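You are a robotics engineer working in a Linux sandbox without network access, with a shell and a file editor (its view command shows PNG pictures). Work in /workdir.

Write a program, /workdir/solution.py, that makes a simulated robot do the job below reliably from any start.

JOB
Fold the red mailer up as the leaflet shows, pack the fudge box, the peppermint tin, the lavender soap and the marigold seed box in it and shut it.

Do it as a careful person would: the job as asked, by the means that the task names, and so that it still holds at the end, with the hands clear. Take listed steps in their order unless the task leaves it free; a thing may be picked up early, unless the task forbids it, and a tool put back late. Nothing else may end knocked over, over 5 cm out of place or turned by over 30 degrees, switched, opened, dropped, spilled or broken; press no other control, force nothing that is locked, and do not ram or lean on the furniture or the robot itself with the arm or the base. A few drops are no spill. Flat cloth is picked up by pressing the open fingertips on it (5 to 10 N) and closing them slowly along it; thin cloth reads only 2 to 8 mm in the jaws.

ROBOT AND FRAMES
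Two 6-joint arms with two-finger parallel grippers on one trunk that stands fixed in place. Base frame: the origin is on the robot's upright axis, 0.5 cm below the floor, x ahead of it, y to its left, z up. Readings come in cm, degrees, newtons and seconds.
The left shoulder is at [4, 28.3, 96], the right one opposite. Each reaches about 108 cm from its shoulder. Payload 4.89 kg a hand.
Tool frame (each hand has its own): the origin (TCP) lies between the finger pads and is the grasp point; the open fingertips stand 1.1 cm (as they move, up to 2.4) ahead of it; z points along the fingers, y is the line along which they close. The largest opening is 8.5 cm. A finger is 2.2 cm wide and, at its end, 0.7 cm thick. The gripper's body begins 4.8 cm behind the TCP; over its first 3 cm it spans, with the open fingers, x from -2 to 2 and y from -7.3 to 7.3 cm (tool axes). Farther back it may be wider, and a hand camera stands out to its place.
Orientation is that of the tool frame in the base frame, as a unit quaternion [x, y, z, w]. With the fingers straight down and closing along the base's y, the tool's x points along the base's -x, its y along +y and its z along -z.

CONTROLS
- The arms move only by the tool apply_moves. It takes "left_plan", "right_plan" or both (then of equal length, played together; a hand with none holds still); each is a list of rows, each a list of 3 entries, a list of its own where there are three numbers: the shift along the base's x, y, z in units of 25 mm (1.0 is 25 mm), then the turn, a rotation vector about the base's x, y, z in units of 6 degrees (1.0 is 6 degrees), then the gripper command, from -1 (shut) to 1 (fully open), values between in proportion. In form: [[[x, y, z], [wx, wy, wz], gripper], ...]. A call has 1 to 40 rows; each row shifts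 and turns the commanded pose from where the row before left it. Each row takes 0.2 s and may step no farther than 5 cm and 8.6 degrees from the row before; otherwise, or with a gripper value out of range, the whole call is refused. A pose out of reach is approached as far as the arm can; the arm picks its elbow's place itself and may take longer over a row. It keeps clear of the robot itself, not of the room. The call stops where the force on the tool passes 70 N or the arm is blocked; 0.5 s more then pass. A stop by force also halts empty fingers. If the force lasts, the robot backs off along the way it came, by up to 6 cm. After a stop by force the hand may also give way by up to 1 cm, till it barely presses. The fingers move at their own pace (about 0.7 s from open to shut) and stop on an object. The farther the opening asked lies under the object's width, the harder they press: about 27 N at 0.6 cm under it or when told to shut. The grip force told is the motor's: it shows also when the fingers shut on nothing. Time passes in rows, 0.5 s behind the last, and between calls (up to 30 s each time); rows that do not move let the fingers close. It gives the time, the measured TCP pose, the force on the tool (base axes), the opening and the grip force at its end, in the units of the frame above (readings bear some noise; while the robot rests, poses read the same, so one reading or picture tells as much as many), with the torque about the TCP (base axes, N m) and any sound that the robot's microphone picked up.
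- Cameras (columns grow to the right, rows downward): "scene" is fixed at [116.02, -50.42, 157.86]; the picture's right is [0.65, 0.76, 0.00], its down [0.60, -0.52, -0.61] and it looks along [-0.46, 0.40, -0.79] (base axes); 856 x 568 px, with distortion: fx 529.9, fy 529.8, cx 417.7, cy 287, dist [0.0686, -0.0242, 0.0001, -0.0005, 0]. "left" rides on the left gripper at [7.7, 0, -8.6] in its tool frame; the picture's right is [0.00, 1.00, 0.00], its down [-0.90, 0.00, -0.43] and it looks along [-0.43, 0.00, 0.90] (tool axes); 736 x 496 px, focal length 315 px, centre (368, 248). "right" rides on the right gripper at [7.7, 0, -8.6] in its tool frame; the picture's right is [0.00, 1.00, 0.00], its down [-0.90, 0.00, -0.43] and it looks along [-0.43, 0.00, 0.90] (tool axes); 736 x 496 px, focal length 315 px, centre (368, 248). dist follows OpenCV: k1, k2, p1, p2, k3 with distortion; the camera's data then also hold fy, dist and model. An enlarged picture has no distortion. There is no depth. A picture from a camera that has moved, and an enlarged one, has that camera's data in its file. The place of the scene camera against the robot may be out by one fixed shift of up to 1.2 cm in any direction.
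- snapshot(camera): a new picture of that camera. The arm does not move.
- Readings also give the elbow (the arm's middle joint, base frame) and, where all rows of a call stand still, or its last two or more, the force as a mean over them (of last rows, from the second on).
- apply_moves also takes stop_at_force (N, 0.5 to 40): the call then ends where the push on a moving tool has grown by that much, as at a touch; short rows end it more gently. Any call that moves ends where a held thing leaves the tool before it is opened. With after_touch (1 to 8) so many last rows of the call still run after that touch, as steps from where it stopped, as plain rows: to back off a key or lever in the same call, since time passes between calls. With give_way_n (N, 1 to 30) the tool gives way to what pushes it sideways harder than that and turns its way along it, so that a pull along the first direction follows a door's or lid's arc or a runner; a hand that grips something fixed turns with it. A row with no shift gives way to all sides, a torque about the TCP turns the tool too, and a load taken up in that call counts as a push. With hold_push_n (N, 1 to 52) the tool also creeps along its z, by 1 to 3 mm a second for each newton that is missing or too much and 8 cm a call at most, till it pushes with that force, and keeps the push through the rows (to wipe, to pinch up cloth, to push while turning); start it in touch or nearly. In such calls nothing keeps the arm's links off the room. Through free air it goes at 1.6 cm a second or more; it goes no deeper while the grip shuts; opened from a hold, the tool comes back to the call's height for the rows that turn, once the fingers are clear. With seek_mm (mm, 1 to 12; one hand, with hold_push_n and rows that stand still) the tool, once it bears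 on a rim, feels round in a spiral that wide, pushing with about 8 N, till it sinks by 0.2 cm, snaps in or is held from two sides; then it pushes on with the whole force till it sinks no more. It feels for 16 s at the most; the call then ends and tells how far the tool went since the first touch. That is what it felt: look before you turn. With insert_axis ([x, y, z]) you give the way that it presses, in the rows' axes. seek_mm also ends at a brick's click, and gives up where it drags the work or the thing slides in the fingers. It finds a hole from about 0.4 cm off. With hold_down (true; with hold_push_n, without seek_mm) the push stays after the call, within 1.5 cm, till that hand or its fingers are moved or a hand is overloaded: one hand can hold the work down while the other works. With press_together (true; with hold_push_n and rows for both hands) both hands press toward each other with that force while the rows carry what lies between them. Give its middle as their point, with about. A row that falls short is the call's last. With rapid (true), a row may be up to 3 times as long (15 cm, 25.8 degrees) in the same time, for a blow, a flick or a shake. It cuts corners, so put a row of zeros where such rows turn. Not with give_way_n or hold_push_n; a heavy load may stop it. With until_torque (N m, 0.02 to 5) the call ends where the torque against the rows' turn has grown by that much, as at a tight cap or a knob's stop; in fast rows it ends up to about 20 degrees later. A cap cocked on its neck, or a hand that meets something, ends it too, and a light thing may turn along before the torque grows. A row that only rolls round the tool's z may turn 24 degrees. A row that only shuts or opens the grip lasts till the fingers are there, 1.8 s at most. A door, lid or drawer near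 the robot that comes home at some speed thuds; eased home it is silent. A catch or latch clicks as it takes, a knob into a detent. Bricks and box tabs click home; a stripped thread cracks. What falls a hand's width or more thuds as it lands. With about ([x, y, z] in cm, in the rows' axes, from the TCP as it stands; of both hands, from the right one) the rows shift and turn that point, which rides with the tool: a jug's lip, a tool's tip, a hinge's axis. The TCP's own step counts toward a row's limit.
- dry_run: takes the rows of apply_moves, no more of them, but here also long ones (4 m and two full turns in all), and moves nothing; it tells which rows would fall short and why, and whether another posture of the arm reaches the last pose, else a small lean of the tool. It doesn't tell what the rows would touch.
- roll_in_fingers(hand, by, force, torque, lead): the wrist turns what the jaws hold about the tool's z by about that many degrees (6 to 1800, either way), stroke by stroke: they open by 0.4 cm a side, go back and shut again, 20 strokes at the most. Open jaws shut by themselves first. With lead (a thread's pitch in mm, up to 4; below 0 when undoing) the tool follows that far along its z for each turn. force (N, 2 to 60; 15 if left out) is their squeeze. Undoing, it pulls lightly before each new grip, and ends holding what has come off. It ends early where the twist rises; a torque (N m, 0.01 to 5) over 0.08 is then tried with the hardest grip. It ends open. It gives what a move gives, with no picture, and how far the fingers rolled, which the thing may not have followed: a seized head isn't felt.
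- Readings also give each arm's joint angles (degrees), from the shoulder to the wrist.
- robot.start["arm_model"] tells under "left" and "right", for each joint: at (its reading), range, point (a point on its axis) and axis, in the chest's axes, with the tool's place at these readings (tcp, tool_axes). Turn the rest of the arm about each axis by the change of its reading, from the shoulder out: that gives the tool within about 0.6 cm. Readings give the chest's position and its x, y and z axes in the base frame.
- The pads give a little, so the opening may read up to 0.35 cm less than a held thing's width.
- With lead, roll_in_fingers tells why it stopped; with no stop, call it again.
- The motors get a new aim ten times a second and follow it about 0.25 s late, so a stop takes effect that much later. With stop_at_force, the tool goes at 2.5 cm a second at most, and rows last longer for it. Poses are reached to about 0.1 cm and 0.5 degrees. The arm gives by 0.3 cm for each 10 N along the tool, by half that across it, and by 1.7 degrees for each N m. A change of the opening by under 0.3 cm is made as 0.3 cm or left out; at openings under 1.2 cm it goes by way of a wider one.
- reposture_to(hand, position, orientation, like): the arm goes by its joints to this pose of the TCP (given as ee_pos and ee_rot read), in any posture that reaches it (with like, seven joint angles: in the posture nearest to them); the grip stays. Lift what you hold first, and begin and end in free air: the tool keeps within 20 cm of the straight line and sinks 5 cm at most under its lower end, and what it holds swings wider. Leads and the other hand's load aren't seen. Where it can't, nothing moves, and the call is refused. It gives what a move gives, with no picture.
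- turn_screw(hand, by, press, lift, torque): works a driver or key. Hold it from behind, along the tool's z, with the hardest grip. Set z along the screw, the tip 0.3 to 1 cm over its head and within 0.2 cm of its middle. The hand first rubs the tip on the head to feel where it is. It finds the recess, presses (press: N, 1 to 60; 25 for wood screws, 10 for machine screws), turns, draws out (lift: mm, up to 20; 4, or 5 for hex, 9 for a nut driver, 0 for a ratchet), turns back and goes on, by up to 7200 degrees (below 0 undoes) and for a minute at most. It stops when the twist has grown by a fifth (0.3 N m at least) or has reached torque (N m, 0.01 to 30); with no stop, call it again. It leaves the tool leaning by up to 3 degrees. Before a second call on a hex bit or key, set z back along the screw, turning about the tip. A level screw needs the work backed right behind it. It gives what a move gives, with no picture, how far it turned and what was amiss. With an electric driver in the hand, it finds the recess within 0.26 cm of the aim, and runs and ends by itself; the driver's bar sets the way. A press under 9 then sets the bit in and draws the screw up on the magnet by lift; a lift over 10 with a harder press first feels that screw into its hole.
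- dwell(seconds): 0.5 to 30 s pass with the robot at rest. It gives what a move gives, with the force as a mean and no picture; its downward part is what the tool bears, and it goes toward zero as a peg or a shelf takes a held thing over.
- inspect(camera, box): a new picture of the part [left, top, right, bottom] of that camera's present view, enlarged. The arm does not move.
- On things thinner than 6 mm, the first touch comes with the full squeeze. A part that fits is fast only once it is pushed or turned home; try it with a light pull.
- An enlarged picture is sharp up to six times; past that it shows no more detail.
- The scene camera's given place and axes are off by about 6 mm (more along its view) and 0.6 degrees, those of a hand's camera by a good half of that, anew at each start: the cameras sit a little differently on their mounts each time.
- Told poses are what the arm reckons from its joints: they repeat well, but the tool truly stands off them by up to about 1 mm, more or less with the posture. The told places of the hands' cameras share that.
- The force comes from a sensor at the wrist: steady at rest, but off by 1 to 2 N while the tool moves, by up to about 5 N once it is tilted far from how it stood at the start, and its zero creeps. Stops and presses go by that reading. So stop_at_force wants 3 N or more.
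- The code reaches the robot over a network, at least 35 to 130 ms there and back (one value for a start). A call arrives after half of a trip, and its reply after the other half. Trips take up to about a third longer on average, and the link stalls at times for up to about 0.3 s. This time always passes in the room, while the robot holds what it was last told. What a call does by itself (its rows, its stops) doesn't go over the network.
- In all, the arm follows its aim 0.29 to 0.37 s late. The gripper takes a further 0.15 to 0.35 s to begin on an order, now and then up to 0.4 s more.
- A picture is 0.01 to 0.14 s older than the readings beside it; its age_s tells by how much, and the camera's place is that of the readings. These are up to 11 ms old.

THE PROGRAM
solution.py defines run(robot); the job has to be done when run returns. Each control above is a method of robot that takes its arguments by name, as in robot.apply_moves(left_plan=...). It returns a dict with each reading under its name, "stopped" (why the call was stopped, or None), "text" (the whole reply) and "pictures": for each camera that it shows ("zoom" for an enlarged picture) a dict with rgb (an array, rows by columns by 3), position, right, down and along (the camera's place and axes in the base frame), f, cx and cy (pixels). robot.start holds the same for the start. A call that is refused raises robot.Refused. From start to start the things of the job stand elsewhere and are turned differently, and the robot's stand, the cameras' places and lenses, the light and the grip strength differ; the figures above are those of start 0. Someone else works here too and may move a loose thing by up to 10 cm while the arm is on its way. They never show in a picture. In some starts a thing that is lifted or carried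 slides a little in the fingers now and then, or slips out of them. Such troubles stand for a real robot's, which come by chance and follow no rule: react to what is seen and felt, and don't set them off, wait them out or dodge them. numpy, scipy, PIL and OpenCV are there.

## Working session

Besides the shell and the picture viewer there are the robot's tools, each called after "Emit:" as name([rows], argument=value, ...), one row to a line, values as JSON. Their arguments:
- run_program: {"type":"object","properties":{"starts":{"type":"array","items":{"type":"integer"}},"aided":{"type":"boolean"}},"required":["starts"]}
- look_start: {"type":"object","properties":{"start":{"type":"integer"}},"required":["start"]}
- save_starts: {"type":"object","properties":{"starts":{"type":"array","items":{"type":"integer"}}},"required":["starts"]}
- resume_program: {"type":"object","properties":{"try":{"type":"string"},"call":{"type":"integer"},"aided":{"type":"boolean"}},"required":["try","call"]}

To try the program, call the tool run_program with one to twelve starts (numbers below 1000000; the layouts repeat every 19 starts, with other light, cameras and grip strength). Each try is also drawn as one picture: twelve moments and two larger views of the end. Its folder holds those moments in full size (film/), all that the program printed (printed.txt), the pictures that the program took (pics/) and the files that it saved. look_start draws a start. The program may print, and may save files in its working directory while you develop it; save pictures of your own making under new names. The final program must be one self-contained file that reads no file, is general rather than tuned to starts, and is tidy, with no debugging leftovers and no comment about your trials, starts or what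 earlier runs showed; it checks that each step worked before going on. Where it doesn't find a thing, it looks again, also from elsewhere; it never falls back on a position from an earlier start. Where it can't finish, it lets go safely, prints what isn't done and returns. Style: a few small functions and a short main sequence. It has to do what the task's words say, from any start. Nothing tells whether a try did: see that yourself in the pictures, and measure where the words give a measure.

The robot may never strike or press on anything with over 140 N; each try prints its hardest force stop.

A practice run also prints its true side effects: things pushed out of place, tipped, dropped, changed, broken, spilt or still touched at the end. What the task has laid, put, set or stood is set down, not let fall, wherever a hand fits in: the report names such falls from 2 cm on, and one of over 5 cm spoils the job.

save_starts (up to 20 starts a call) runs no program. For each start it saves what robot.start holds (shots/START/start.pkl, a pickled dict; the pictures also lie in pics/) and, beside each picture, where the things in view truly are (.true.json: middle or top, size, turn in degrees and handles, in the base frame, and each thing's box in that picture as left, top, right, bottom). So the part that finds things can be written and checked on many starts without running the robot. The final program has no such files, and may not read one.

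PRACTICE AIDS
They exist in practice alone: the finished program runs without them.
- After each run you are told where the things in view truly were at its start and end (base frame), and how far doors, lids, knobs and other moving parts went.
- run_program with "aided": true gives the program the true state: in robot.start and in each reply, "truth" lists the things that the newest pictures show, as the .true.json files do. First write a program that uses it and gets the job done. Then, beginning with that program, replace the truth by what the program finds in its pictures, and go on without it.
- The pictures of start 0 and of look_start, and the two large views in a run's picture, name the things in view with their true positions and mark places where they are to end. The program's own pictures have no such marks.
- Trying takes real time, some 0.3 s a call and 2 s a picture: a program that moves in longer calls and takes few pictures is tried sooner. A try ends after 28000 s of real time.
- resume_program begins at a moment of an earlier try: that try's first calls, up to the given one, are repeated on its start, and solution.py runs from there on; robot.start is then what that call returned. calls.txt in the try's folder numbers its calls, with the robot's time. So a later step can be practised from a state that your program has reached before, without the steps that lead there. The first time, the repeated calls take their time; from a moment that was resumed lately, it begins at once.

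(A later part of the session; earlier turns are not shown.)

```bash
cd /workdir && cat src/f_room.py src/g_poses.py
```

```text
# ---------------------------------------------------------------- the room

WORLD = Frame(vec(0, 0), 0)
CAMERAS = ("scene", "left", "right")


class Room:
    """The robot, and what it knows of the table and the things on it."""

    def __init__(self, robot):
        self.rig = Rig(robot)
        self.errors = {camera: np.zeros(6) for camera in CAMERAS}
        self.mailer = self.leaflet = self.table = None
        self.goods = {}

    def view(self, camera, reply):
        return View(camera, reply["pictures"][camera], self.errors[camera], self.rig.balls())

    def look(self, *cameras):
        return [self.view(camera, self.rig.robot.snapshot(camera=camera)) for camera in cameras or CAMERAS]

    def hand(self, side, frame=None):
        return Hand(self, side, frame or self.mailer)

    def table_gap(self, points):
        """How far inside the table's edge these points lie."""
        return read_pixels(self.table.T + 50, points[None] - vec(MAP_X[0], MAP_Y[0]))[0] - 50

    def leaflet_gap(self, points):
        local, slope = self.leaflet.inward(points), on_leaflet([0], [1])[0]
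        return norm(local - np.clip(local[..., :1], -21, 21) * X - np.clip(local @ slope, 0, 30)[..., None] * slope)

    def strain(self, side, poses):
        """For each pose, how near it brings the arm to its limits and to the leaflet."""
        centres, radii, spare = arm_balls(side, poses)
        if self.leaflet is None:
            return shortfall(spare - 5)
        return shortfall(spare - 5) + shortfall((self.leaflet_gap(centres) - radii).min(-1) - 4)

    def crowding(self, side, poses, skip=None, load=0.0):
        """For each pose, how near it brings the arm and its load to the other arm and the things."""
        centres, radii, _ = arm_balls(side, poses)
        cost = shortfall(arm_gap({side: poses, -side: self.rig.aim[-side]}) - 3)
        if self.mailer:
            things = [self.mailer] + [good for name, good in self.goods.items() if name != skip]
            tree = cKDTree(np.vstack([thing.cloud() for thing in things]))
            gaps = np.minimum(tree.query(centres, distance_upper_bound=9)[0], centres[..., 2] - self.mailer.origin[2] + 1.5)
            cost += shortfall(gaps - radii - 2).sum(-1) + 3 * shortfall(tree.query(poses.p)[0] - load)
        return cost


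def unwound(side, pose):
    """A pose as place, lean and the camera's bearing, counted so that the wrist doesn't wind up."""
    back = -pose.R[:, 2]
    lean = heading(bearing(back)) * np.degrees(np.arccos(min(back[2], 1)))
    camera = bearing(rot(np.cross(lean, Z)) @ pose.R[:, 0])
    home = bearing(pose.p - arm_base(side)) + 180 - 12 * side
    return np.r_[pose.p, lean, home + wrap(camera - home)]


def route(room, side, goal, load):
    """The clearest of several ways through free air to a pose."""
    start, end = unwound(side, room.rig.aim[side]), unwound(side, goal)
    ways = []
    for rise, detour in product((-99, 0, 4, 9, 15, 22, 30), (0 * X, 15 * X, -15 * X, 15 * Y, -15 * Y)):
        first, last = start.copy(), end.copy()
        first[2], last[2] = np.maximum([start[2], end[2]], min(start[2], end[2]) + rise if rise else max(start[2], end[2]))
        stops = [start, first, (first + last) / 2 + np.r_[detour, 0, 0, 0, 0], last, end]
        way = [Pose(q[:3], tool(heading(q[6]), q[3:6]), room.rig.aim[side].w if b is first else goal.w)
               for a, b in zip(stops, stops[1:])
               for q in np.linspace(a, b, 1 + int(np.ceil(max(norm((b - a)[:3]) / 3, norm((b - a)[3:]) / 7))))[1:]]
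        ways.append(way + [goal])

    def cost(way):
        poses = stacked(way)
        return len(way) + ((room.strain(side, poses) + room.crowding(side, poses, load=load)) ** 2).sum()

    return min(ways, key=cost)


class Hand:
    """One hand, with its poses given in some frame."""

    def __init__(self, room, side, frame):
        self.room, self.rig, self.side, self.frame = room, room.rig, side, frame

    @property
    def aim(self):
        return self.frame.local(self.rig.aim[self.side])

    @property
    def measured(self):
        return self.frame.local(self.rig.measured(self.side))

    @property
    def lag(self):
        return self.measured.p - self.aim.p

    @property
    def force(self):
        return self.rig.read(self.side, "ft_force") @ self.frame.axes

    def go(self, *path, **options):
        return self.rig.move({self.side: [self.frame.world(pose) for pose in path]}, **options)

    def travel(self, goal, load=0.0):
        self.rig.move({self.side: route(self.room, self.side, self.frame.world(goal), load)})

    def approach(self, goal):
        """Travel to a pose near the mailer, and look where the mailer is now."""
        for _ in range(3):
            self.travel(goal)
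            if locate(self.room) < 1.5:
                return
        raise Trouble("the mailer does not stay in its place")

    def wait(self, seconds):
        self.rig.wait(seconds)

    def press(self, pose):
        """Hold the card down at this pose, by the give of the arm."""
        self.approach(pose.raised(4))
        self.go(pose.raised(1.2))
        self.go(pose.raised(-1.3), step=0.7)

    def release(self):
        pose = self.aim
        self.go(pose.raised(1), pose.raised(4).opened(pose.w + 0.6), step=0.8)

    def pinch(self, pose, thickness, opening=3.5):
        """Take a standing panel between the pads."""
        self.approach(pose.backed(6).opened(opening))
        self.go(pose.opened(opening), step=2)
        self.go(pose)
        if abs(self.measured.w - thickness) > 0.15 + 0.2 * thickness:
            raise Trouble(f"the card read {self.measured.w} cm in the jaws, not {thickness}")

    def unpinch(self):
        pose = self.aim.opened(3)
        self.go(pose)
        self.go(pose.backed(5))

    def bear(self, pose):
        """Reach a pose against a crease, and stay there while the crease sets."""
        self.go(pose)
        for _ in range(2):
            self.go(pose.shifted(-self.lag / max(1, norm(self.lag))))
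        self.wait(3)


def lookout(side, x=38, y=46, camera=125):
    """A pose high over the table; the default one is where an idle hand rests."""
    return Pose(vec(x, -side * y, 114), tool(heading(-side * camera)), OPEN)


LOOKOUTS = [(38, 46, 125), (68, 24, 160), (42, 52, 205), (34, 20, 180)]


def rest(room, *sides):
    for side in sides:
        if norm(room.rig.aim[side].p - lookout(side).p) > 1:
            room.hand(side, WORLD).travel(lookout(side))


def look_around(room):
    """Pictures from one pair of lookouts after another."""
    for place in LOOKOUTS:
        for side in SIDES:
            room.hand(side, WORLD).travel(lookout(side, *place))
        yield room.look()


# ---------------------------------------------------------------- poses on the mailer

def flat_press(point, camera, lean, w):
    """The edges of both open fingertips on the flat card."""
    return tip(point + CARD * Z, tool(camera, lean * camera), w, edge=camera)


def floor_press(s):
    return flat_press(vec(-3.5 * s, 3.5), Y, 25, 6)


def back_press(s):
    return flat_press(vec(5 * s, 10.8), s * X, 25, 5)


def side_press(s):
    return flat_press(vec(17.5 * s, 0), s * X, 25, 7.5)


def front_grip(s):
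    return tip(vec(3 * s, -HALF_DEPTH, 3.6), tool(s * X, 20 * s * X))


def side_grip(s):
    return tip(vec(9 * s, -3, 3.5), tool(-Y, -15 * Y))


def top_press(s):
    """The open jaws astride the top edge of a finished side wall."""
    return tip(vec(9.1 * s, 0, WALL_TOP + 0.05), tool(-Y, 52 * s * X), 1.4, finger=-s * X)


class Flap(NamedTuple):
    """A panel that is pushed up from below at its free edge, by a hand with this camera side and lean."""
    hinge: np.ndarray
    outward: np.ndarray
    length: float
    camera: np.ndarray
    lean: float

    def point(self, angle, radius):
        """A point of the underside when the flap stands at an angle."""
        return self.hinge + CARD / 2 * Z + rot(np.cross(self.outward, Z), angle) @ (radius * self.outward - CARD / 2 * Z)

    def corner(self, point, finger=1, yaw=0.0, roll=0.0, lean=0.0, depth=0.0):
        """The outer corner of one fingertip at a point, or `depth` past it."""
        along = np.cross(Z, self.outward)
        R = rot(along, lean) @ rot(Z, yaw) @ rot(self.outward, roll) @ tool(self.camera)
        return tip(point + 1.35 * finger * along + depth * R[:, 2], R, 1.3, -self.outward, finger * along, 0.7)

    def push(self, angle, depth=2.0):
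        """The fingers behind the flap, overlapping it by `depth`."""
        if angle < 90 - self.lean:
            return self.corner(self.point(angle, self.length), lean=self.lean, depth=depth)
        return self.corner(self.point(angle, self.length - depth), lean=self.lean)


def front_flap(s):
    return Flap(vec(3.5 * s, -HALF_DEPTH), -Y, 6.25, -Y, 25)


def back_flap(s):
    return Flap(vec(3.5 * s, HALF_DEPTH), Y, 22.8, -Y, 12)


def side_flap(s):
    return Flap(vec(HALF_WIDTH * s, 0), s * X, 12.82, s * X, 20)


def floor_tilt(s, angle):
    """Pinching the front wall, with the floor tilted up about the back crease."""
    pose = tip(vec(4.5 * s, -HALF_DEPTH, 3.4), tool(s * X)).swung(vec(0, -HALF_DEPTH, CARD / 2), X, 2 + 0.4 * angle)
    return pose.swung(vec(0, HALF_DEPTH, CARD / 2), -X, angle)


def from_side(s, x, y, z=3.0, turn=0.0):
    """The shut fingertips at a point, coming low from one side."""
    return tip(vec(s * x, y, z), rot(Z, -s * turn) @ tool(-Y, 50 * s * X))


def ear_push(s, end, angle):
    """The fingertips behind the front (end -1) or back (end +1) ear."""
    radius = np.interp(angle, [-58, -30, 15], [6.1, 4.4, 4])
    turn = np.interp(angle, [0, 135], [0, 30]) if end > 0 else 0
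    return from_side(s, 9 + radius * cos(angle), end * (5.83 - radius * sin(angle)), 2.6, turn)


def astride_side(s, x, z, w, lean=0.0):
    """The jaws astride a side wall, with the inner fingertip at x and z."""
    return tip(vec(s * x, -0.3, z), tool(-Y, s * lean * X), w, finger=-s * X)


def beside_wing(s, x, y, z=12.3):
    return tip(vec(s * x, y, z), tool(s * X, 55 * s * X), 5.5)


def wing_push(s, angle, back=7.5):
    """The front finger folds a wing while the other one, at y = back, stays behind the lid."""
    point = vec(s * WING_HINGE, HALF_DEPTH, 12.3) + rot(Z, -s * angle) @ vec(3.7 * s, CARD / 2)
    w = min(back - point[1], 6) if angle > 80 else 5.5
    return tip(point, tool(s * X, 55 * s * X), w, edge=Z, finger=-Y)


def on_lid(angle, radius, lift=0.0):
    """A point on the lid, which stands upright at angle 0 and is shut at 90."""
    return LID_HINGE + rot(X, angle) @ vec(0, lift, radius)


def tuck_pinch(angle):
    crease = on_lid(0, LID_LENGTH) + 2 * X
    return tip(crease + 2 * Z, tool(X)).swung(crease, X, angle)


def lid_cup(lid, tuck):
    """One finger on the tuck flap and one behind the lid, which hold them at these angles."""
    front = on_lid(lid, LID_LENGTH) + rot(X, lid + tuck) @ vec(0, CARD / 2, 3)
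    span = on_lid(lid, LID_LENGTH - 3, CARD / 2) - front
    return tip(front, tool(X, min(20, -bearing(span[1:])) * Y), norm(span), finger=-Y)


def lid_press(lid):
    return tip(on_lid(lid, 8, CARD / 2), tool(X, -20 * Y), 6.5, finger=Y)


# ---------------------------------------------------------------- strokes of the working hand

def pry(hand, flap, squeeze):
    """Lift a flat flap by the friction of one fingertip on its edge, and slip the other one under it."""
    def at_edge(out, z, finger=1, yaw=13, roll=0):
        return flap.corner(flap.point(0, flap.length + out) + z * Z, finger, yaw, roll)

    hand.approach(at_edge(1.2, 6))
    hand.go(at_edge(1, 1))
    lag, force = hand.lag, hand.force
    hand.go(at_edge(0.8, -0.25), step=0.4)
    if (hand.force - force)[2] > 1.5:
        flap = flap._replace(hinge=flap.hinge + ((hand.lag - lag)[2] - 0.25) * Z)
    hand.go(at_edge(0.8, -0.03), at_edge(-0.4, -0.03), step=0.3)
    flap = flap._replace(hinge=flap.hinge + ((hand.lag - lag) @ flap.outward - 0.4) * flap.outward)
    hand.go(at_edge(-squeeze, -0.03), at_edge(-squeeze, 0.62, roll=14.3), step=0.6, turn=5)
    radius = flap.length - squeeze
    under = [flap.corner(flap.point(np.degrees(np.arcsin(z / radius)), radius), -1, -13 * (1 - part), 14.3 * (1 - part),
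                         flap.lean * part, 0.55) for z, part in ((1, 0.3), (1.6, 0.7), (2.2, 1))]
    hand.go(at_edge(-squeeze, 0.62, 1, 0, 14.3), at_edge(-squeeze, -0.03, -1, -13, 14.3), *under, step=0.6, turn=5)
    hand.go(*(flap.corner(flap.point(angle, radius), lean=flap.lean, depth=0.55)
              for angle in range(10, 46, 5) if radius * sin(angle) > 2.4), step=2.5)
    return flap


def fold_front(hand):
    """Fold the front wall so far over that it springs back upright."""
    flap = pry(hand, front_flap(hand.side), 0.3)
    hand.go(flap.push(55, 1.2), *(flap.push(angle, 1.6) for angle in (70, 85, 100, 115, 128, 141)), step=1.5)
    hand.bear(flap.push(154, 1.5))
    hand.go(*(flap.push(angle, 1.6) for angle in (140, 120, 100, 80, 66)), flap.push(55, -5), step=2)


def fold_back(hand):
    """Fold the back wall, with the lid as its lever, so far over that it springs back upright."""
    flap = back_flap(hand.side)
    hand.approach(flap.push(18, 0).shifted(2 * Y))
    hand.go(*(flap.push(angle, 1 + (angle > 60)) for angle in range(20, 111, 10)), step=4)
    hand.go(flap.push(120, 5), flap.push(130, 9), flap.push(134, 14), flap.push(136, 17.8), step=3)
    hand.bear(flap.push(154, 17.8))
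    hand.go(flap.push(130, 17), flap.push(115, 9), *map(flap.push, (100, 90, 80, 70)), flap.push(70, -4), step=4)


def fold_ear(hand, end):
    s = hand.side
    gate, behind = from_side(s, 17, 0), ear_push(s, end, -58)
    hand.approach(gate.raised(2))
    hand.go(behind.shifted(4 * s * X), behind)
    hand.go(*(ear_push(s, end, angle) for angle in (-30, -5, 15, 35, 55, 75, 90, 105, 120, 140)), step=1.6)
    hand.wait(4)
    hand.go(*(ear_push(s, end, angle) for angle in (120, 105, 90, 75, 60, 45)), gate.raised(2), step=2)


def right_back(hand):
    """Push the back wall upright again, which its ear has pulled outwards."""
    s = hand.side
    hand.go(from_side(s, 17, 10), from_side(s, 7.3, 10))
    hand.go(from_side(s, 7.3, 6.8), step=1)
    hand.go(from_side(s, 7.3, 10), from_side(s, 17, 10), from_side(s, 17, 0, 7))


def raise_side(hand):
    """Set a side's foot crease, so that its flap stands slanting."""
    flap = pry(hand, side_flap(hand.side), 0.22)
    hand.go(flap.push(55, 1), flap.push(65, 1.6), flap.push(75), flap.push(92), step=2)
    hand.wait(2)
    hand.go(*map(flap.push, (75, 60, 45, 35)), flap.push(35, -3), step=3)


def roll_side(hand):
    """Push a side upright, roll its inner half down over the ears and squeeze the two halves together."""
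    def behind(angle, radius=11):
        return astride_side(s, HALF_WIDTH + 1.2 + radius * cos(angle), CARD / 2 + radius * sin(angle), 4.3, 15)

    s = hand.side
    hand.approach(behind(35, 15))
    hand.go(*map(behind, (35, 50, 65, 80, 90)), step=2)
    hand.go(*(astride_side(s, *at) for at in ((8.5, 11, 4.3, 15), (6.8, 9.5, 3.7, 20), (6.5, 8.2, 3.4, 20),
                                              (6.4, 7, 3.4, 15), (6.4, 5, 3.4, 5), (6.4, 1.5, 3.4))), step=0.8)
    hand.go(*(astride_side(s, x, 1.5, w) for x, w in ((7.5, 2.1), (8.3, 1.25), (9, 0))), step=0.3)
    hand.go(astride_side(s, 7.5, 1.5, 3))
    hand.go(astride_side(s, 7.5, 9, 3))


def seat_tabs(hand):
    pose = top_press(hand.side)
    hand.approach(pose.raised(2.5))
    hand.go(pose.raised(-1.3), step=0.7)
    hand.go(pose.raised(1), pose.raised(4), step=0.8)


def fold_wing(hand):
    s = hand.side
    hand.approach(beside_wing(s, 17, 0))
    hand.go(beside_wing(s, 17, 11.5), beside_wing(s, 12, 11.5, 11.4))
    hand.go(*(wing_push(s, angle) for angle in (-15, 0, 20, 45, 70, 90)), step=1.2)
    hand.go(wing_push(s, 110, 7.3), wing_push(s, 125, 6.3), wing_push(s, 155, 5.85), step=0.6)
    hand.wait(3)
    hand.go(wing_push(s, 125, 6.5), wing_push(s, 105, 7.3), wing_push(s, 85), wing_push(s, 60), beside_wing(s, 17, 3),
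            step=1.2)


def fold_tuck(hand):
    hand.approach(tuck_pinch(0).backed(5).opened(7))
    hand.go(tuck_pinch(0).opened(7))
    hand.go(tuck_pinch(0))
    hand.go(*map(tuck_pinch, np.linspace(0, 82, 13)))
    hand.wait(3)
    hand.go(*map(tuck_pinch, np.linspace(82, 48, 7)))
    hand.go(tuck_pinch(48).opened(3))
    hand.go(tuck_pinch(48).opened(3).backed(5))


def close_lid(hand):
    """Lower the lid with its tuck flap bent in behind the front wall, and press it home."""
    hand.approach(lid_cup(-8, 40).raised(5))
    hand.go(lid_cup(-8, 40), lid_cup(0, 52))
    hand.go(*(lid_cup(lid, 65) for lid in range(10, 51, 10)), step=1.5)
    hand.go(*(lid_cup(51, tuck) for tuck in (75, 85, 95, 105, 115, 122)), step=0.7, turn=4)
    hand.go(lid_cup(61, 120), lid_cup(68, 113), step=0.7, turn=4)
    hand.go(lid_press(70), lid_press(70), turn=4)
    hand.go(lid_press(80), lid_press(90), lid_press(94), step=0.5)
    hand.wait(3)
    hand.go(lid_press(90).raised(1), step=0.3)
    hand.go(lid_press(90).raised(10))


class Rehearsal:
    """Stands in for a hand, and notes the poses of strokes without moving."""
    lag = force = np.zeros(3)

    def __init__(self, side, *strokes):
        self.side, self.poses = side, []
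        for stroke in strokes:
            stroke(self)

    def go(self, *path, **_):
        self.poses += path

    approach = bear = go

    def wait(self, seconds):
        pass
```

```bash
cd /workdir && cat src/h_goods.py src/i_place.py src/j_fold.py src/k_main.py
```

```text
# ---------------------------------------------------------------- handling the goods

def sight(room, views, name):
    """Note where the pictures show a good on the table; tells whether they do."""
    finds = [(doubt, good, view, outline) for view in views
             for doubt, good, outline in sightings(view, name, room.mailer.origin[2])
             if doubt < 2 and room.table_gap(good.origin) > -5 and room.leaflet_gap(good.origin) > 1
             and min(norm(good.origin - arm_base(side)) for side in SIDES) < 113]
    if finds:
        _, good, view, outline = min(finds, key=lambda find: find[0])
        room.goods[name] = fit_good(good, view, outline)
    return bool(finds)


def search(room, name):
    if not any(sight(room, views, name) for views in look_around(room)):
        raise Trouble(f"the {name} was not found")


def grasp(good, turn=0, skew=0, lean=20):
    """The jaws across a good, in its frame; a hand that leans far takes it by the near end."""
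    length, width = good.size[:2] if turn % 180 == 0 else good.size[1::-1]
    point = heading(turn) * (length / 2 - 1.6) * (lean > 20) + (0.45 + 1.1 * sin(lean)) * Z
    return tip(point, tool(heading(turn + skew), lean * heading(turn + skew)), width)


def awkwardness(room, side, poses, name):
    """The cost of coming down on a good, for each of the grasping poses in the base frame."""
    poses = stacked(poses)
    return sum(room.strain(side, pose) + room.crowding(side, pose.opened(np.minimum(poses.w + 2.6, OPEN)), skip=name)
               for pose in (poses, poses.raised(6)))


def best_grasp(room, good, plain):
    """Awkwardness, side and pose of the best grasp; only the plain ones fit into the mailer."""
    turns = (0, 180) if plain or good.size[0] > 7.1 else (0, 90, 180, 270)
    kinds = list(product(turns, [0], [20]) if plain else product(turns, (0, -12, 12, -24, 24), (20, 0, 34, 44)))
    poses, choices = [grasp(good, *kind) for kind in kinds], []
    for side in SIDES:
        costs = awkwardness(room, side, map(good.world, poses), good.name)
        for cost, pose, (turn, skew, lean) in zip(costs, poses, kinds):
            way = unwound(side, good.world(pose)) - unwound(side, room.rig.aim[side])
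            bother = 4 * abs(sin(turn)) + abs(skew) / 7 + abs(lean - 20) / 10 + norm(way[:3]) / 40 + norm(way[3:]) / 90
            choices.append((cost + bother, cost, side, pose))
    return min(choices, key=lambda choice: choice[0])[1:]


def holds(hand):
    return hand.measured.w > 3


def pick_up(room, name, plain):
    """Take a good, looking once more from just above it; gives the hand and its grasp, or None."""
    before = room.goods[name]
    _, side, pose = best_grasp(room, before, plain)
    rest(room, -side)
    room.hand(side, before).travel(pose.backed(5).raised(5).opened(OPEN))
    if not sight(room, room.look(NAME[side]), name):
        return search(room, name)
    good = room.goods[name]
    _, best_side, pose = best_grasp(room, good, plain)
    hand = room.hand(side, good)
    if best_side != side or norm(good.origin - before.origin) > 3:
        return None
    hand.travel(pose.raised(4).opened(OPEN))
    hand.go(pose.opened(min(OPEN, pose.w + 2.6 + 4 * abs(pose.R[0, 0] * pose.R[1, 0]))), step=1)
    hand.go(pose.opened(2.6))
    hand.go(hand.aim.raised(1.5), step=0.8)
    if holds(hand):
        return hand, pose
    hand.go(hand.aim.opened(OPEN).raised(6))
    return None


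def set_down(hand, path):
    """Carry what the hand holds along a path, lower it till it touches and let go; tells whether it arrived."""
    path = [pose.opened(hand.aim.w) for pose in path]
    hand.travel(path[0], load=6.5)
    if holds(hand):
        hand.go(*path[1:-1], path[-1].raised(1.2), step=1.5)
        hand.go(path[-1].raised(-0.5), step=0.25, stop_at_force=4)
    arrived = holds(hand)
    hand.go(hand.aim.opened(min(OPEN, hand.measured.w + 1)))
    hand.go(hand.aim.raised(3), hand.aim._replace(p=path[0].p).raised(2), step=1.5)
    return arrived


def free_spot(room, good, side, pose, zone):
    """A frame on the table, clear of a zone and of the other goods, from which a good is easily taken."""
    spots = map_points(good.origin[2])[::2, ::2][room.table[::2, ::2] > 4]
    spots = spots[spots[:, 0] > 25]
    cost = norm(spots - good.origin) / 8 + shortfall(room.table_gap(spots) - 7) + shortfall(room.leaflet_gap(spots) - 10)
    gap = cKDTree(zone[:, :2]).query(spots[:, :2])[0]
    cost += 3 * shortfall(gap - 9) + shortfall(gap - 15) / 8
    for other in room.goods.values():
        cost += shortfall(norm(spots - other.origin) - 12)
    nearest = np.argsort(cost)[:400]
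    frames = [Frame(spot, bearing(arm_base(side) - spot) + 180 * (pose.R[0, 0] < 0)) for spot in spots[nearest]]
    plain = grasp(good, 180 * (pose.R[0, 0] < 0))
    cost = cost[nearest] + sum(awkwardness(room, side, [frame.world(each) for frame in frames], good.name)
                               for each in (pose, plain.shifted(-3 * plain.R[:, 0] * [1, 1, 0])))
    return frames[cost.argmin()]


def move_aside(room, name, zone):
    """Try once to put a good on a free spot."""
    if taken := pick_up(room, name, plain=False):
        (hand, pose), good = taken, room.goods.pop(name)
        spot = free_spot(room, good, hand.side, pose, zone)
        if set_down(room.hand(hand.side, spot), [pose.raised(1.5), pose]):
            room.goods[name] = Good(name, spot.origin, spot.yaw, good.size)
        else:
            search(room, name)


def clear_zone(room, zone):
    """Move the goods off these points of the table; tells whether any lay there."""
    tree = cKDTree(zone[:, :2])
    for attempt in range(12):
        in_way = [name for name, good in room.goods.items() if tree.query(good.cloud()[:, :2])[0].min() < 2.5]
        if not in_way:
            return attempt > 0
        move_aside(room, in_way[0], zone)
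    raise Trouble("the goods could not be moved out of the way")


def way_in(good, s, layer):
    """The path of a hand that lays a good on the mailer's left or right stack."""
    slot = Frame(vec(3.3 * s, 0.5, CARD + 2 * layer), -90)
    pose = slot.world(grasp(good))
    if layer == 0:
        pose = pose.swung(slot.origin, Y, -10 * s).raised(0.35)
    entry = pose.shifted(-1.1 * Y).raised(WALL_TOP + 1.8 - slot.origin[2])
    return [entry.shifted(-8 * Y), entry, entry.raised(-3), pose]


def pack(room, name, s, layer):
    for _ in range(8):
        if best_grasp(room, room.goods[name], plain=True)[0] > 8:
            move_aside(room, name, room.mailer.cloud())
        elif taken := pick_up(room, name, plain=True):
            hand, path = room.hand(taken[0].side), way_in(room.goods.pop(name), s, layer)
            hand.travel(path[0].opened(hand.aim.w), load=6.5)
            locate(room)
            if set_down(hand, path):
                return
            search(room, name)
    raise Trouble(f"the {name} could not be packed")


# ---------------------------------------------------------------- finding and moving the mailer

def survey(room):
    """Find the mailer, the leaflet, the table and the goods."""
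    views = [room.view(camera, room.rig.robot.start) for camera in CAMERAS]
    for more in look_around(room):
        views += more
        mailer = find_blank(views, range(66, 84, 4))
        if mailer and fit_mailer(views, mailer, PANELS, 5, calibrate=True) > 200:
            room.mailer, room.leaflet = mailer, find_leaflet(views, mailer.origin[2])
        if room.leaflet:
            break
    else:
        raise Trouble("the mailer or its leaflet was not found")
    room.table = map_table(views, room.mailer, room.leaflet)
    feel_table(room)
    for name in GOODS:
        if not sight(room, views, name):
            search(room, name)


def locate(room, *cameras):
    """Measure the mailer's place anew; gives how far it was off."""
    mailer = room.mailer
    before = mailer.panels()["floor"][0]
    steady = [name for name in PANELS if "back" not in mailer.angles or name in ("floor", "front")
              or name[0] in ("outer", "top", "inner")]
    views = room.look(*cameras)
    if not mailer.angles and (found := find_blank(views, mailer.origin[2:])):
        mailer.origin, mailer.yaw = found.origin, found.yaw
    if fit_mailer(views, mailer, steady) < 25:
        raise Trouble("the mailer is not where it was expected")
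    return norm(mailer.panels()["floor"][0] - before).max()


def feel_table(room):
    """Touch the blank to learn the table's height."""
    side = min(SIDES, key=lambda side: norm(arm_base(side) - room.mailer.origin))
    hand, touch = room.hand(side), tip(CARD * Z, overview(room, side).R)
    hand.travel(touch.raised(8))
    locate(room)
    hand.go(touch.raised(1.5))
    if not hand.go(touch.raised(-1.5), step=0.2, stop_at_force=4):
        raise Trouble("the table was not felt")
    room.mailer.origin[2] += hand.measured.p[2] - touch.p[2]
    hand.go(touch.raised(5))


def overview(room, side, turn=0):
    """A pose from which a hand's camera looks down on the mailer from the side of its own arm."""
    camera = heading(bearing(room.mailer.inward(arm_base(side))) + turn)
    return tip(10 * camera + vec(0, 2, 17), tool(camera))


def calibrate(room):
    """Measure the blank and the cameras' errors from several sides."""
    views = []
    for side in SIDES:
        rest(room, -side)
        for turn in (-50, 50):
            room.hand(side).travel(overview(room, side, turn))
            views += room.look(NAME[side])
    rest(room, *SIDES)
    locate(room)
    fit_mailer(views + room.look("scene"), room.mailer, PANELS, calibrate=True)


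class Needs(NamedTuple):
    """What a stage asks of the mailer's place.

    `work` lists a working hand's side and poses with the other hand's holding pose, if any.
    The table has to bear the spots in `borne`; its edge must not run through those in `pried`.
    """
    work: list
    borne: tuple = ()
    pried: tuple = ()


def work_cost(room, origins, axes, side, poses, hold):
    """The strain on the arms of one piece of work, for each of several places of the mailer."""
    placed = {k: Pose(origins + p @ axes.T, axes @ R, w)
              for k, each in ((side, poses), (-side, [hold])) if each[0] for p, R, w in [stacked(each)]}
    cost = sum(room.strain(k, each).max(1) for k, each in placed.items())
    return 2 * (cost + shortfall(arm_gap(placed).min(1) - 2.5) if hold else cost)


def best_place(room, needs):
    """Cost and frame of the place on the table that best meets these needs."""
    mailer, best = room.mailer, (1000, room.mailer)
    borne, pried = np.array([*needs.borne, *PANELS["floor"][3]]), np.reshape(needs.pried, (-1, 3))
    body = mailer.inward(mailer.cloud())[::5]
    for turn in sorted((turn for turn in range(-180, 180, 6) if abs(wrap(mailer.yaw + turn + 85)) < 65), key=abs):
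        origins = mailer.origin + grid(np.arange(-30, 19, 2), np.arange(-30, 49, 2), [0])[:, None]
        axes = rot(Z, mailer.yaw + turn)
        cost = abs(turn) / 30 + norm(origins[:, 0] - mailer.origin) / 10
        cost += 2 * (cost > 0) + (norm(origins[:, 0, :2] - [56, 0]) / 12) ** 2 + (wrap(mailer.yaw + turn + 60) / 30) ** 2
        cost += shortfall(room.leaflet_gap(origins + body @ axes.T).min(1) - 4)
        cost += 2 * shortfall(room.table_gap(origins + borne @ axes.T) - 4).sum(1)
        cost += 2 * shortfall(abs(room.table_gap(origins + pried @ axes.T)) - 4).sum(1)
        for work in needs.work:
            origins, cost = origins[cost < best[0]], cost[cost < best[0]]
            cost += work_cost(room, origins, axes, *work)
        if (cost < best[0]).any():
            best = cost.min(), Frame(origins[cost.argmin(), 0], mailer.yaw + turn)
    return best


def slides(room, place):
    """Ways for the mailer to a place, as lists of frames: straight, or bowed to or from the leaflet."""
    mailer, pivot = room.mailer, vec(0, 5)
    start, end, turn = mailer.outward(pivot), place.outward(pivot), wrap(place.yaw - mailer.yaw)
    for bow in (0, -4, -8, 4):
        yield [Frame(start + part * (end - start) + bow * sin(180 * part) * room.leaflet.axes[:, 1]
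                     - rot(Z, mailer.yaw + part * turn) @ pivot, mailer.yaw + part * turn)
               for part in np.linspace(0, 1, 19)]


def swept(room, frames, needs):
    """The points that the mailer passes over, and those where the hands then come low."""
    body = room.mailer.inward(room.mailer.cloud())
    centres = np.vstack([arm_balls(side, stacked(map(frames[-1].world, poses)))[0] for side, poses, _ in needs.work])
    return np.vstack([frame.outward(body) for frame in frames] + [centres[centres[..., 2] < room.mailer.origin[2] + 5]])


def in_corner(frame, side, corner, camera, slack=0.0):
    """Shut fingertips on the table in a nook between the blank's side flap and ear, in the base frame."""
    point = frame.outward(corner * (vec(14.85, 6.9) + slack))
    home = (arm_base(side) - point) * [1, 1, 0]
    R = tool(frame.axes @ camera, home / norm(home) * np.clip(2.3 * (norm(home) - 84), 0, 30))
    return tip(point + (0.03 + abs(R[2, :2]) @ [1.1, 0.7]) * Z, R)


def plan_push(room, place):
    """The frames through which the blank can be pushed towards a place, and each hand's nook and camera side."""
    plans = []
    for (rank, frames), swap, end in product(enumerate(slides(room, place)), SIDES, SIDES):
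        cost = np.array([4 * shortfall(room.leaflet_gap(frame.outward(FLAT_BLANK)).min() - 2.5)
                         + shortfall(room.table_gap(frame.outward(vec(0, 5))) - 9) for frame in frames])
        nooks, poses = {}, {}
        for side in SIDES:
            options = [(side, side * swap * vec(1, end), camera) for camera in (-Y, Y)]
            paths = [stacked([in_corner(frame, *option) for frame in frames]) for option in options]
            strains = [room.strain(side, path) for path in paths]
            k = np.argmin(np.sum(strains, 1))
            nooks[side], poses[side] = options[k], paths[k]
            cost += strains[k] + shortfall(room.table_gap(paths[k].p + 2.4 * paths[k].R[..., 2]) - 2)
        cost += shortfall(arm_gap(poses) - 4)
        count = (np.maximum.accumulate(cost) < 30).sum()
        # Each diagonal pair of nooks has the longer lever for one way of turning.
        weak = end * wrap(place.yaw - room.mailer.yaw) > 10
        plans.append((cost[:count].max(initial=0) + cost.mean() + rank / 2 + 4 * weak - 10 * count, frames[:count], nooks))
    return min(plans, key=lambda plan: plan[0])[1:]


def push_blank(room, place, needs):
    """Slide the flat blank to a place between the fingertips of both hands."""
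    rig, mailer = room.rig, room.mailer
    for _ in range(8):
        if norm((mailer.origin - place.origin)[:2]) < 1.3 and abs(wrap(mailer.yaw - place.yaw)) < 4:
            clear_zone(room, swept(room, [mailer], needs))
            return
        frames, nooks = plan_push(room, place)
        if len(frames) < 2:
            raise Trouble("the blank is out of reach")
        if clear_zone(room, swept(room, frames, needs)):
            rest(room, *SIDES)
        for side, nook in nooks.items():
            room.hand(side, WORLD).travel(in_corner(mailer, *nook, 0.9).raised(3))
        if locate(room) > 0.8:
            continue
        rig.move({side: [in_corner(mailer, *nook, slack) for slack in (0.9, 0)] for side, nook in nooks.items()}, step=0.6)
        rig.move({side: [in_corner(frame, *nook) for frame in frames] for side, nook in nooks.items()}, step=2)
        rig.move({side: [in_corner(frames[-1], *nook, 0.7).raised(z) for z in (0.2, 6)] for side, nook in nooks.items()})
        mailer.origin, mailer.yaw = frames[-1].origin, frames[-1].yaw
        locate(room)
    raise Trouble("the blank could not be pushed into place")


def hold_at(room, needs):
    """Pinch a wall, slide the mailer to a place that meets the needs, and hold it down there."""
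    side, _, grip = needs.work[0]
    holder, place = room.hand(-side), best_place(room, needs)[1]
    clear_zone(room, swept(room, next(slides(room, place)), needs))
    rest(room, side)
    holder.pinch(grip, CARD if abs(grip.p[0]) < 6 else 0.95)
    room.rig.move({-side: [frame.world(grip) for frame in next(slides(room, place))[::3]]}, step=2, turn=4)
    room.mailer.origin, room.mailer.yaw = place.origin, place.yaw
    holder.go(grip.raised(-0.6))
    return holder


# ---------------------------------------------------------------- stages of the folding

def measure(room, expected, spread=(-90, 40)):
    """Note the angles of creases as the pictures show them."""
    room.mailer.angles.update(expected)
    views = room.look()
    for name, angle in expected.items():
        room.mailer.angles[name] = fold_angle(views, room.mailer, name, np.arange(angle + spread[0], angle + spread[1], 3),
                                              room.leaflet)


def work(side, hold, *strokes):
    """An entry for Needs.work, with only those poses that differ clearly."""
    poses = Rehearsal(side, *strokes).poses
    distinct = {(*np.round(pose.backed(24).p / 3), *np.round(4 * pose.R[:, 0])): pose for pose in poses}
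    return side, list(distinct.values()), hold


def wall_needs(s):
    tilts = [floor_tilt(s, angle) for angle in (0, 35, 70)]
    return Needs([work(s, side_press(-s), fold_back), work(s, floor_press(-s), fold_front), (s, tilts, back_press(-s)),
                  (-s, [back_press(-s).raised(14)], tilts[1])],
                 (vec(-18 * s, 0), vec(0, 14)), (vec(3.5 * s, -13),))


def crease_back(room, hand, holder):
    """Start the back crease by tilting the floor up, so that the lid comes off the table."""
    s = hand.side
    holder.press(back_press(-s))
    hand.pinch(floor_tilt(s, 0), CARD)
    hand.go(*(floor_tilt(s, angle) for angle in np.linspace(0, 70, 9)))
    hand.wait(2)
    hand.go(*(floor_tilt(s, angle) for angle in np.linspace(70, 36, 5)))
    holder.release()
    holder.go(back_press(-s).raised(14))
    hand.go(*(floor_tilt(s, angle) for angle in np.linspace(36, 0, 5)))
    measure(room, {"back": 36}, (-36, 30))
    holder.press(side_press(-s))
    hand.unpinch()


def wall_stage(room):
    places = {s: best_place(room, wall_needs(s)) for s in SIDES}
    s = min(SIDES, key=lambda side: places[side][0])
    push_blank(room, places[s][1], wall_needs(s))
    calibrate(room)
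    hand, holder = room.hand(s), room.hand(-s)
    holder.press(floor_press(-s))
    fold_front(hand)
    holder.release()
    measure(room, {"front": 90})
    crease_back(room, hand, holder)
    fold_back(hand)
    measure(room, {"back": 90})
    holder.release()


def ear_stage(room, s):
    hand, strokes = room.hand(s), [partial(fold_ear, end=1), partial(fold_ear, end=-1), right_back]
    holder = hold_at(room, Needs([work(s, front_grip(-s), *strokes)]))
    for stroke in strokes:
        stroke(hand)
    measure(room, {"back": 90, ("back ear", s): 81, ("front ear", s): 81})
    holder.unpinch()


def side_stage(room, s, grip):
    hand = room.hand(s)
    holder = hold_at(room, Needs([work(s, grip, raise_side, roll_side, seat_tabs)], pried=(vec(23 * s, 0),)))
    raise_side(hand)
    measure(room, {("outer", s): 51}, (-51, 30))
    roll_side(hand)
    room.mailer.angles.update({(name, s): 90 for name in ("outer", "top", "inner", "front ear", "back ear")})
    seat_tabs(hand)
    holder.unpinch()


def wing_stage(room, s):
    holder = hold_at(room, Needs([work(s, side_grip(-s), fold_wing)]))
    fold_wing(room.hand(s))
    measure(room, {("wing", s): 87})
    holder.unpinch()


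def tuck_stage(room):
    packing = [pose for s in SIDES for pose in way_in(Good("any", vec(0, 0)), s, 0)]
    holder = hold_at(room, Needs([(1, packing[:1], side_grip(-1)), work(1, top_press(-1), fold_tuck, close_lid),
                                  (1, packing, None), (-1, packing, None)]))
    holder.unpinch()
    holder.press(top_press(-1))
    fold_tuck(room.hand(1))
    holder.release()
    measure(room, {"tuck": 45}, (-45, 30))


def lid_stage(room):
    holder = room.hand(-1)
    rest(room, 1)
    holder.press(top_press(-1))
    close_lid(room.hand(1))
    holder.release()
    room.mailer.angles["tuck"] = 90
    measure(room, {"lid": 90}, (-90, 1))


# ---------------------------------------------------------------- the job

STAGES = [
    ("finding the things", survey),
    ("the front and back walls", wall_stage),
    ("the left ears", ear_stage, -1),
    ("the right ears", ear_stage, 1),
    ("the right side wall", side_stage, 1, front_grip(-1)),
    ("the left side wall", side_stage, -1, side_grip(1)),
    ("the left lid wing", wing_stage, -1),
    ("the right lid wing", wing_stage, 1),
    ("the tuck flap", tuck_stage),
    ("packing the fudge box", pack, "fudge box", -1, 0),
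    ("packing the peppermint tin", pack, "peppermint tin", -1, 1),
    ("packing the lavender soap", pack, "lavender soap", 1, 0),
    ("packing the marigold seed box", pack, "marigold seed box", 1, 1),
    ("shutting the lid", lid_stage),
]


def run(robot):
    room, stages = Room(robot), list(STAGES)
    try:
        while stages:
            _, stage, *arguments = stages[0]
            stage(room, *arguments)
            stages.pop(0)
    except (Trouble, robot.Refused) as trouble:
        print(f"Stopped because {trouble}. Not done: {', '.join(stage[0] for stage in stages)}.")
    rest(room, *SIDES)
```

```bash
cd /workdir && cat my/build.py my/wrap.py my/lg.sh my/ed.py my/off.py my/tp.py; ls my runs | head -100
```

```text
"""build.py [final] [upto=K] [resume=RUN:K]"""
import sys,glob,base64,zlib,pickle
o=dict(a.split('=') if '=' in a else (a,1) for a in sys.argv[1:])
s=''.join(open(f).read() for f in sorted(glob.glob('/workdir/src/[a-z]_*.py')))
if 'final' not in o:
    w=open('/workdir/my/wrap.py').read().replace('_UPTO = 99',f"_UPTO = {o.get('upto',99)}")
    if 'resume' in o:
        r,k=o['resume'].split(':'); f=glob.glob(f'/workdir/runs/{int(r):03d}_*/state_{k}.pkl')[0]; b=open(f,'rb').read()
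        w=w.replace('_RESUME = None',f"_RESUME = _pk.loads(_zl.decompress(_b64.b64decode({base64.b64encode(zlib.compress(b))!r})))")
        print(f.split('/')[3],'call',pickle.loads(b)['n'])
    s+=w
compile(s,'solution.py','exec'); open('/workdir/solution.py','w').write(s); print(s.count('\n'),'lines')

# ======== dev wrapper
import pickle as _pk, traceback as _tb, builtins as _bi, time as _tm, base64 as _b64, zlib as _zl
np.set_printoptions(precision=1, suppress=True, linewidth=200)
_LOG = None
def _log(*a):
    global _LOG
    if _LOG is None: _LOG = open('log.txt', 'w')
    _bi.print(*a, file=_LOG, flush=True)
class _Px:
    def __init__(s, r): s.r = r; s.Refused = r.Refused; s.start = r.start; s.n = 0; s.T = {}; s.old = {}; s.t = 0; s.np = 0; s.see(r.start)
    def see(s, r):
        for t in r.get('truth', []): s.T[t['name'].replace('red mailer ', '')] = t
        s.t = r.get('time_s', s.t)
    def __getattr__(s, k):
        def f(**kw):
            r = getattr(s.r, k)(**kw); s.n += 1; s.see(r); s.np += k == 'snapshot'
            if r.get('stopped') and 'stop_at_force' not in kw: _log('  STOP', s.n, _where(), r['stopped'][:60])
            for l in r['text'].split('\n'):
                if l.startswith('heard'): _log('  ', s.n, _where(), l[:60])
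            if k != 'snapshot':
                with open('trace.txt', 'a') as o:
                    m = _R.mailer or WORLD
                    _bi.print(s.n, _where(), *[f"{h[0]}{m.inward(np.array(r[h+'_ee_pos']))} F{(np.array(r[h+'_ft_force'])@m.axes).round().astype(int)} w{r[h+'_gripper_width']}" for h in ('left', 'right')], _err(), _ang('tr'), file=o)
            return r
        return f
def _where(): return '/'.join(f.name for f in _tb.extract_stack() if f.name[0] not in '_<' and f.name not in ('f', 'g', 'go', 'move', 'run') and f.filename == _where.__code__.co_filename)
def _err():
    t = _P.T.get('red mailer'); m = _R.mailer
    if not t or not m: return ''
    return f"e{(10*m.inward(np.array(t['centre'])-.15*Z)).round().astype(int)} {wrap(t['yaw']-m.yaw):.0f}" + (f" tilt{t['tilt']}" if t['tilt'] else '')
def _ang(key):
    out = []; old = _P.old.setdefault(key, {})
    for n, t in sorted(_P.T.items()):
        if 'now' in t and abs(t['now'] - old.get(n, 0)) > 1.9: old[n] = t['now']; out.append(''.join(x[0] for x in n.split()) + '=' + str(round(t['now'])))
    return ' '.join(out)
def _hook(name, after):
    if name not in globals(): return
    fn = globals()[name]
    def g(*a, **k):
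        r = fn(*a, **k); after(r, *a); return r
    globals()[name] = g
_N = [0]
def _good(r, room, views, name, *a):
    g = room.goods.get(name); t = _P.T.get(name)
    _log('  sight', f'p{_P.np}', name[:5], r, *([g.origin[:2], round(g.yaw)] if g else []), *([f"e{(10*g.inward(np.array(t['centre'])))[:2].round()} {(t['yaw']-g.yaw+90)%180-90:.0f} ds{g.size-t['size']} tilt{t['tilt']}"] if g and t else []))
_hook('fit_mailer', lambda r, *a: _N.__setitem__(0, r))
_hook('locate', lambda r, *a: _log('  loc', _P.n, f'p{_P.np}', _where().split('/', 1)[-1].replace('/approach',''), f'{r:.1f} n{_N[0]}', _err(), _ang('log')))
_hook('measure', lambda r, room, e, *a: _log('  meas', _P.n, f'p{_P.np}', {k: round(room.mailer.angles[k]) for k in e}, _ang('log')))
_hook('sight', _good)
_hook('best_place', lambda r, *a: _log('  place', f'{r[0]:.0f}', r[1].origin[:2], round(r[1].yaw)))
_RESUME = None
_UPTO = 99
def _stage(k, title, fn):
    def g(room, *a):
        if room.mailer:
            _pk.dump(dict(k=k, n=_P.n, aim={s: tuple(p) for s, p in room.rig.aim.items()}, errors=room.errors, table=room.table.astype(np.float32), mailer=vars(room.mailer),
                          leaflet=vars(room.leaflet), goods={n: vars(g) for n, g in room.goods.items()}), open(f'state_{k}.pkl', 'wb'))
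        _log(f'#{k} {title} call {_P.n} t={_P.t:.0f}'); fn(room, *a)
    return g
_Room = Room
def Room(robot):
    global _R
    _R = room = _Room(robot)
    if _RESUME:
        d = _RESUME; mk = lambda c, v: (o := c.__new__(c), o.__dict__.update(v))[0]
        room.rig.aim = {s: Pose(*p) for s, p in d['aim'].items()}; room.errors = d['errors']; room.table = d['table']
        room.mailer = mk(Mailer, d['mailer']); room.leaflet = mk(Frame, d['leaflet']); room.goods = {n: mk(Good, v) for n, v in d['goods'].items()}
        _P.n = d['n']
    return room
_run = run
def run(robot):
    global _P, STAGES
    _P = _Px(robot)
    STAGES = [(t, _stage(k, t, fn), *a) for k, (t, fn, *a) in enumerate(STAGES)][(_RESUME or {}).get('k', 0):_UPTO]
    globals()['print'] = lambda *a: (_log('PRINT', *a), _bi.print(*a))
    try: _run(_P)
    except Exception as e: _log('EXC', repr(e), [f'{f.name}:{f.lineno}' for f in _tb.extract_tb(e.__traceback__)])
    _log('END', _P.n, f't={_P.t:.0f}', _ang('end'))
for d in /workdir/runs/$(printf %03d $1)_start${2:-*}; do echo "== $(basename $d)"; sed 's/  */ /g; s/\[ /[/g; s/_stage//; s/hold_at\///' $d/log.txt; done
import glob
def rep(a,b,count=1):
    hits=[f for f in sorted(glob.glob('/workdir/src/*.py')) if a in open(f).read()]
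    n=sum(open(f).read().count(a) for f in hits)
    if count and n!=count: print('!! found',n,'of',repr(a[:70])); return
    for f in hits:
        s=open(f).read(); open(f,'w').write(s.replace(a,b))
def redef(name,text):
    """replace a top-level def/class"""
    import re
    for f in sorted(glob.glob('/workdir/src/*.py')):
        s=open(f).read(); m=re.search(rf'^(def|class) {name}\b.*?(?=\n\n\n|\Z)',s,re.S|re.M)
        if m:
            t=text.strip('\n'); open(f,'w').write(s[:m.start()]+t+s[m.end()+(0 if t else 3):]); return
    print('!! no def',name)
"""offline run with stubbed vision: reach, leaflet, arm-arm and route clearances"""
__name__='x'
exec(open('/workdir/my/tp.py').read().replace("exec(open(f).read())","exec(compile(open(f).read(),f,'exec'))"))
import traceback
class F:
    Refused=KeyError
    def __init__(s,i):
        s.start=util.start(i); s.P={k:Rig(s).aim[k] for k in SIDES}; s.t=0; s.n=0; s.bad={}
    def reply(s,stop=None):
        r=dict(s.start); s.n+=1; r['stopped']=stop
        st=[f.name for f in traceback.extract_stack()]
        for k,p in s.P.items():
            h=NAME[k]; r[h+'_ee_pos']=p.p; r[h+'_ee_rot']=Rotation.from_matrix(p.R).as_quat()
            r[h+'_gripper_width']=4.1 if abs(p.w-2.6)<1e-6 else max(p.w,.93 if abs(R_.mailer.inward(p.p)[0])>7 else .3)
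        r['text']='heard: click, click'
        return r
    def dwell(s,seconds): s.t+=seconds; return s.reply()
    def apply_moves(s,left_plan=None,right_plan=None,**k):
        L={1:[],-1:[]}; s.t+=.6
        for i in range(len(left_plan or right_plan)):
            s.t+=.2
            for sd,pl in((-1,left_plan),(1,right_plan)):
                if pl:
                    d,rv,g=pl[i]; assert norm(d)<=2 and norm(rv)*6<8.6; p=s.P[sd]; s.P[sd]=Pose(p.p+2.5*np.array(d),rot(6*np.array(rv))@p.R,(g+1)*4.25)
                L[sd].append(s.P[sd])
        st=[f'{f.name}:{f.lineno}' for f in traceback.extract_stack()[2:-1] if f.name not in('go','move')]
        L={k:stacked(v) for k,v in L.items()}; M=dict(arms=arm_gap(L).min()-1)
        for sd,pl in((-1,left_plan),(1,right_plan)):
            if not pl: continue
            c,r,sp=arm_balls(sd,L[sd]); M[f'spare{sd}']=sp.min()-2; M[f'leaf{sd}']=(R_.leaflet_gap(c)-r).min()-1.5
            if 'travel' in st[-1]: M[f'box{sd}']=(cKDTree(R_.mailer.cloud()).query(c)[0]-r).min()-.3
            if R_.goods and not any('pick_up' in x or 'set_down' in x for x in st): M[f'goods{sd}']=(cKDTree(np.vstack([g.cloud() for g in R_.goods.values()])).query(c)[0]-r).min()-.3
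        for k_,v in M.items():
            key=([x for x in st if not x.startswith(('travel','approach','pry','bear','release','press','unpinch','pinch'))][-1].split(':')[0],k_)
            if v<s.bad.get(key,-.25): s.bad[key]=v
        if 'stop_at_force' in k and False:
            sd=1 if right_plan else -1; s.P[sd]=s.P[sd].raised(1.5); return s.reply('force')
        return s.reply()
def locate(room,*a): return 0
def measure(room,e,*a): room.mailer.angles.update(e)
def sight(*a): return True
def fit_mailer(*a,**k): return 999
Room.look=lambda s,*a:[]
_ma=move_aside
def move_aside(room,name,z):
    a=room.goods[name].origin; _ma(room,name,z); MV.append(f'{name[0]}{a[:2].round().astype(int)}>{room.goods[name].origin[:2].astype(int)}')
def calibrate(room,_c=calibrate): MV.append(f'[{room.mailer.origin[:2].astype(int)} {room.mailer.yaw:.0f}]'); _c(room)
def crease_back(room,h,o,_c=crease_back): MV.append(f's={h.side}'); _c(room,h,o)
def go(i):
    global R_,MV
    R_=mkroom(i); f=R_.rig.robot=F(i); MV=[]; t=time.time()
    rest(R_,*SIDES)
    try:
        for _,fn,*a in STAGES[1:]: fn(R_,*a)
    except Trouble as e: print('   TROUBLE',e)
    print(i,f'calls {f.n} t={f.t:.0f} cpu={time.time()-t:.0f}',*MV,*[f'{a}/{b}={v:.1f}' for (a,b),v in f.bad.items()],flush=True)
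for i in map(int,sys.argv[1:]): go(i)
import sys,time,types,pickle,os,glob; sys.path.insert(0,'/workdir/my')
import util
for f in sorted(glob.glob('/workdir/src/[a-z]_*.py')): exec(open(f).read())
np.set_printoptions(precision=1,suppress=True,linewidth=200)
D=pickle.load(open('/workdir/my/rooms.pkl','rb'))
def mkroom(i):
    d=D[i]; r=Room(types.SimpleNamespace(start=util.start(i)))
    r.mailer=Mailer(*d['mailer']); r.leaflet=Frame(*d['leaflet']); r.table=d['table']
    r.goods={n:Good(n,vec(*g[0][:2],r.mailer.origin[2]),g[1],g[2]) for n,g in d['goods'].items()}
    return r
if __name__=='__main__':
  for i in range(19):
    r=mkroom(i); t=time.time(); f=work_place(r); out=[]
    for s in SIDES:
        P=stacked([f.world(p) for p in farthest_poses(s)]); c,rad,sp=arm_balls(s,P); g=(r.leaflet_gap(c)-rad).min(-1)
        out.append(f'{NAME[s]} spare {sp.min():.1f}@{sp.argmin()} leaf {g.min():.1f}@{g.argmin()}')
    print(i,f.origin[:2],f.yaw,*out,r.table_gap(f.outward(np.array([vec(24, 0), vec(-24, 0), vec(4, -14), vec(0, 18)]))),f'{time.time()-t:.1f}s')
my:
a.png
build.py
ed.py
fake.py
geo.py
lg.sh
model.py
mont.py
off.py
rect.py
rooms.pkl
scenes0.jpg
scenes12.jpg
scenes18.jpg
scenes6.jpg
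show.sh
t2.py
tab.py
top.py
tp.py
tv.py
util.py
wrap.py

runs:
002_start12
004_start3
005_start3
006_start3
007_start16
007_start22
008_start22
009_start22
010_start55
011_start55
012_start55
013_start55
014_start55
015_start55
016_start55
017_start55
018_start55
019_start55
020_start55
021_start55
022_start55
023_start55
024_start55
025_start55
026_start55
027_start55
028_start55
029_start55
030_start55
031_start55
032_start55
033_start0
033_start3
033_start55
```

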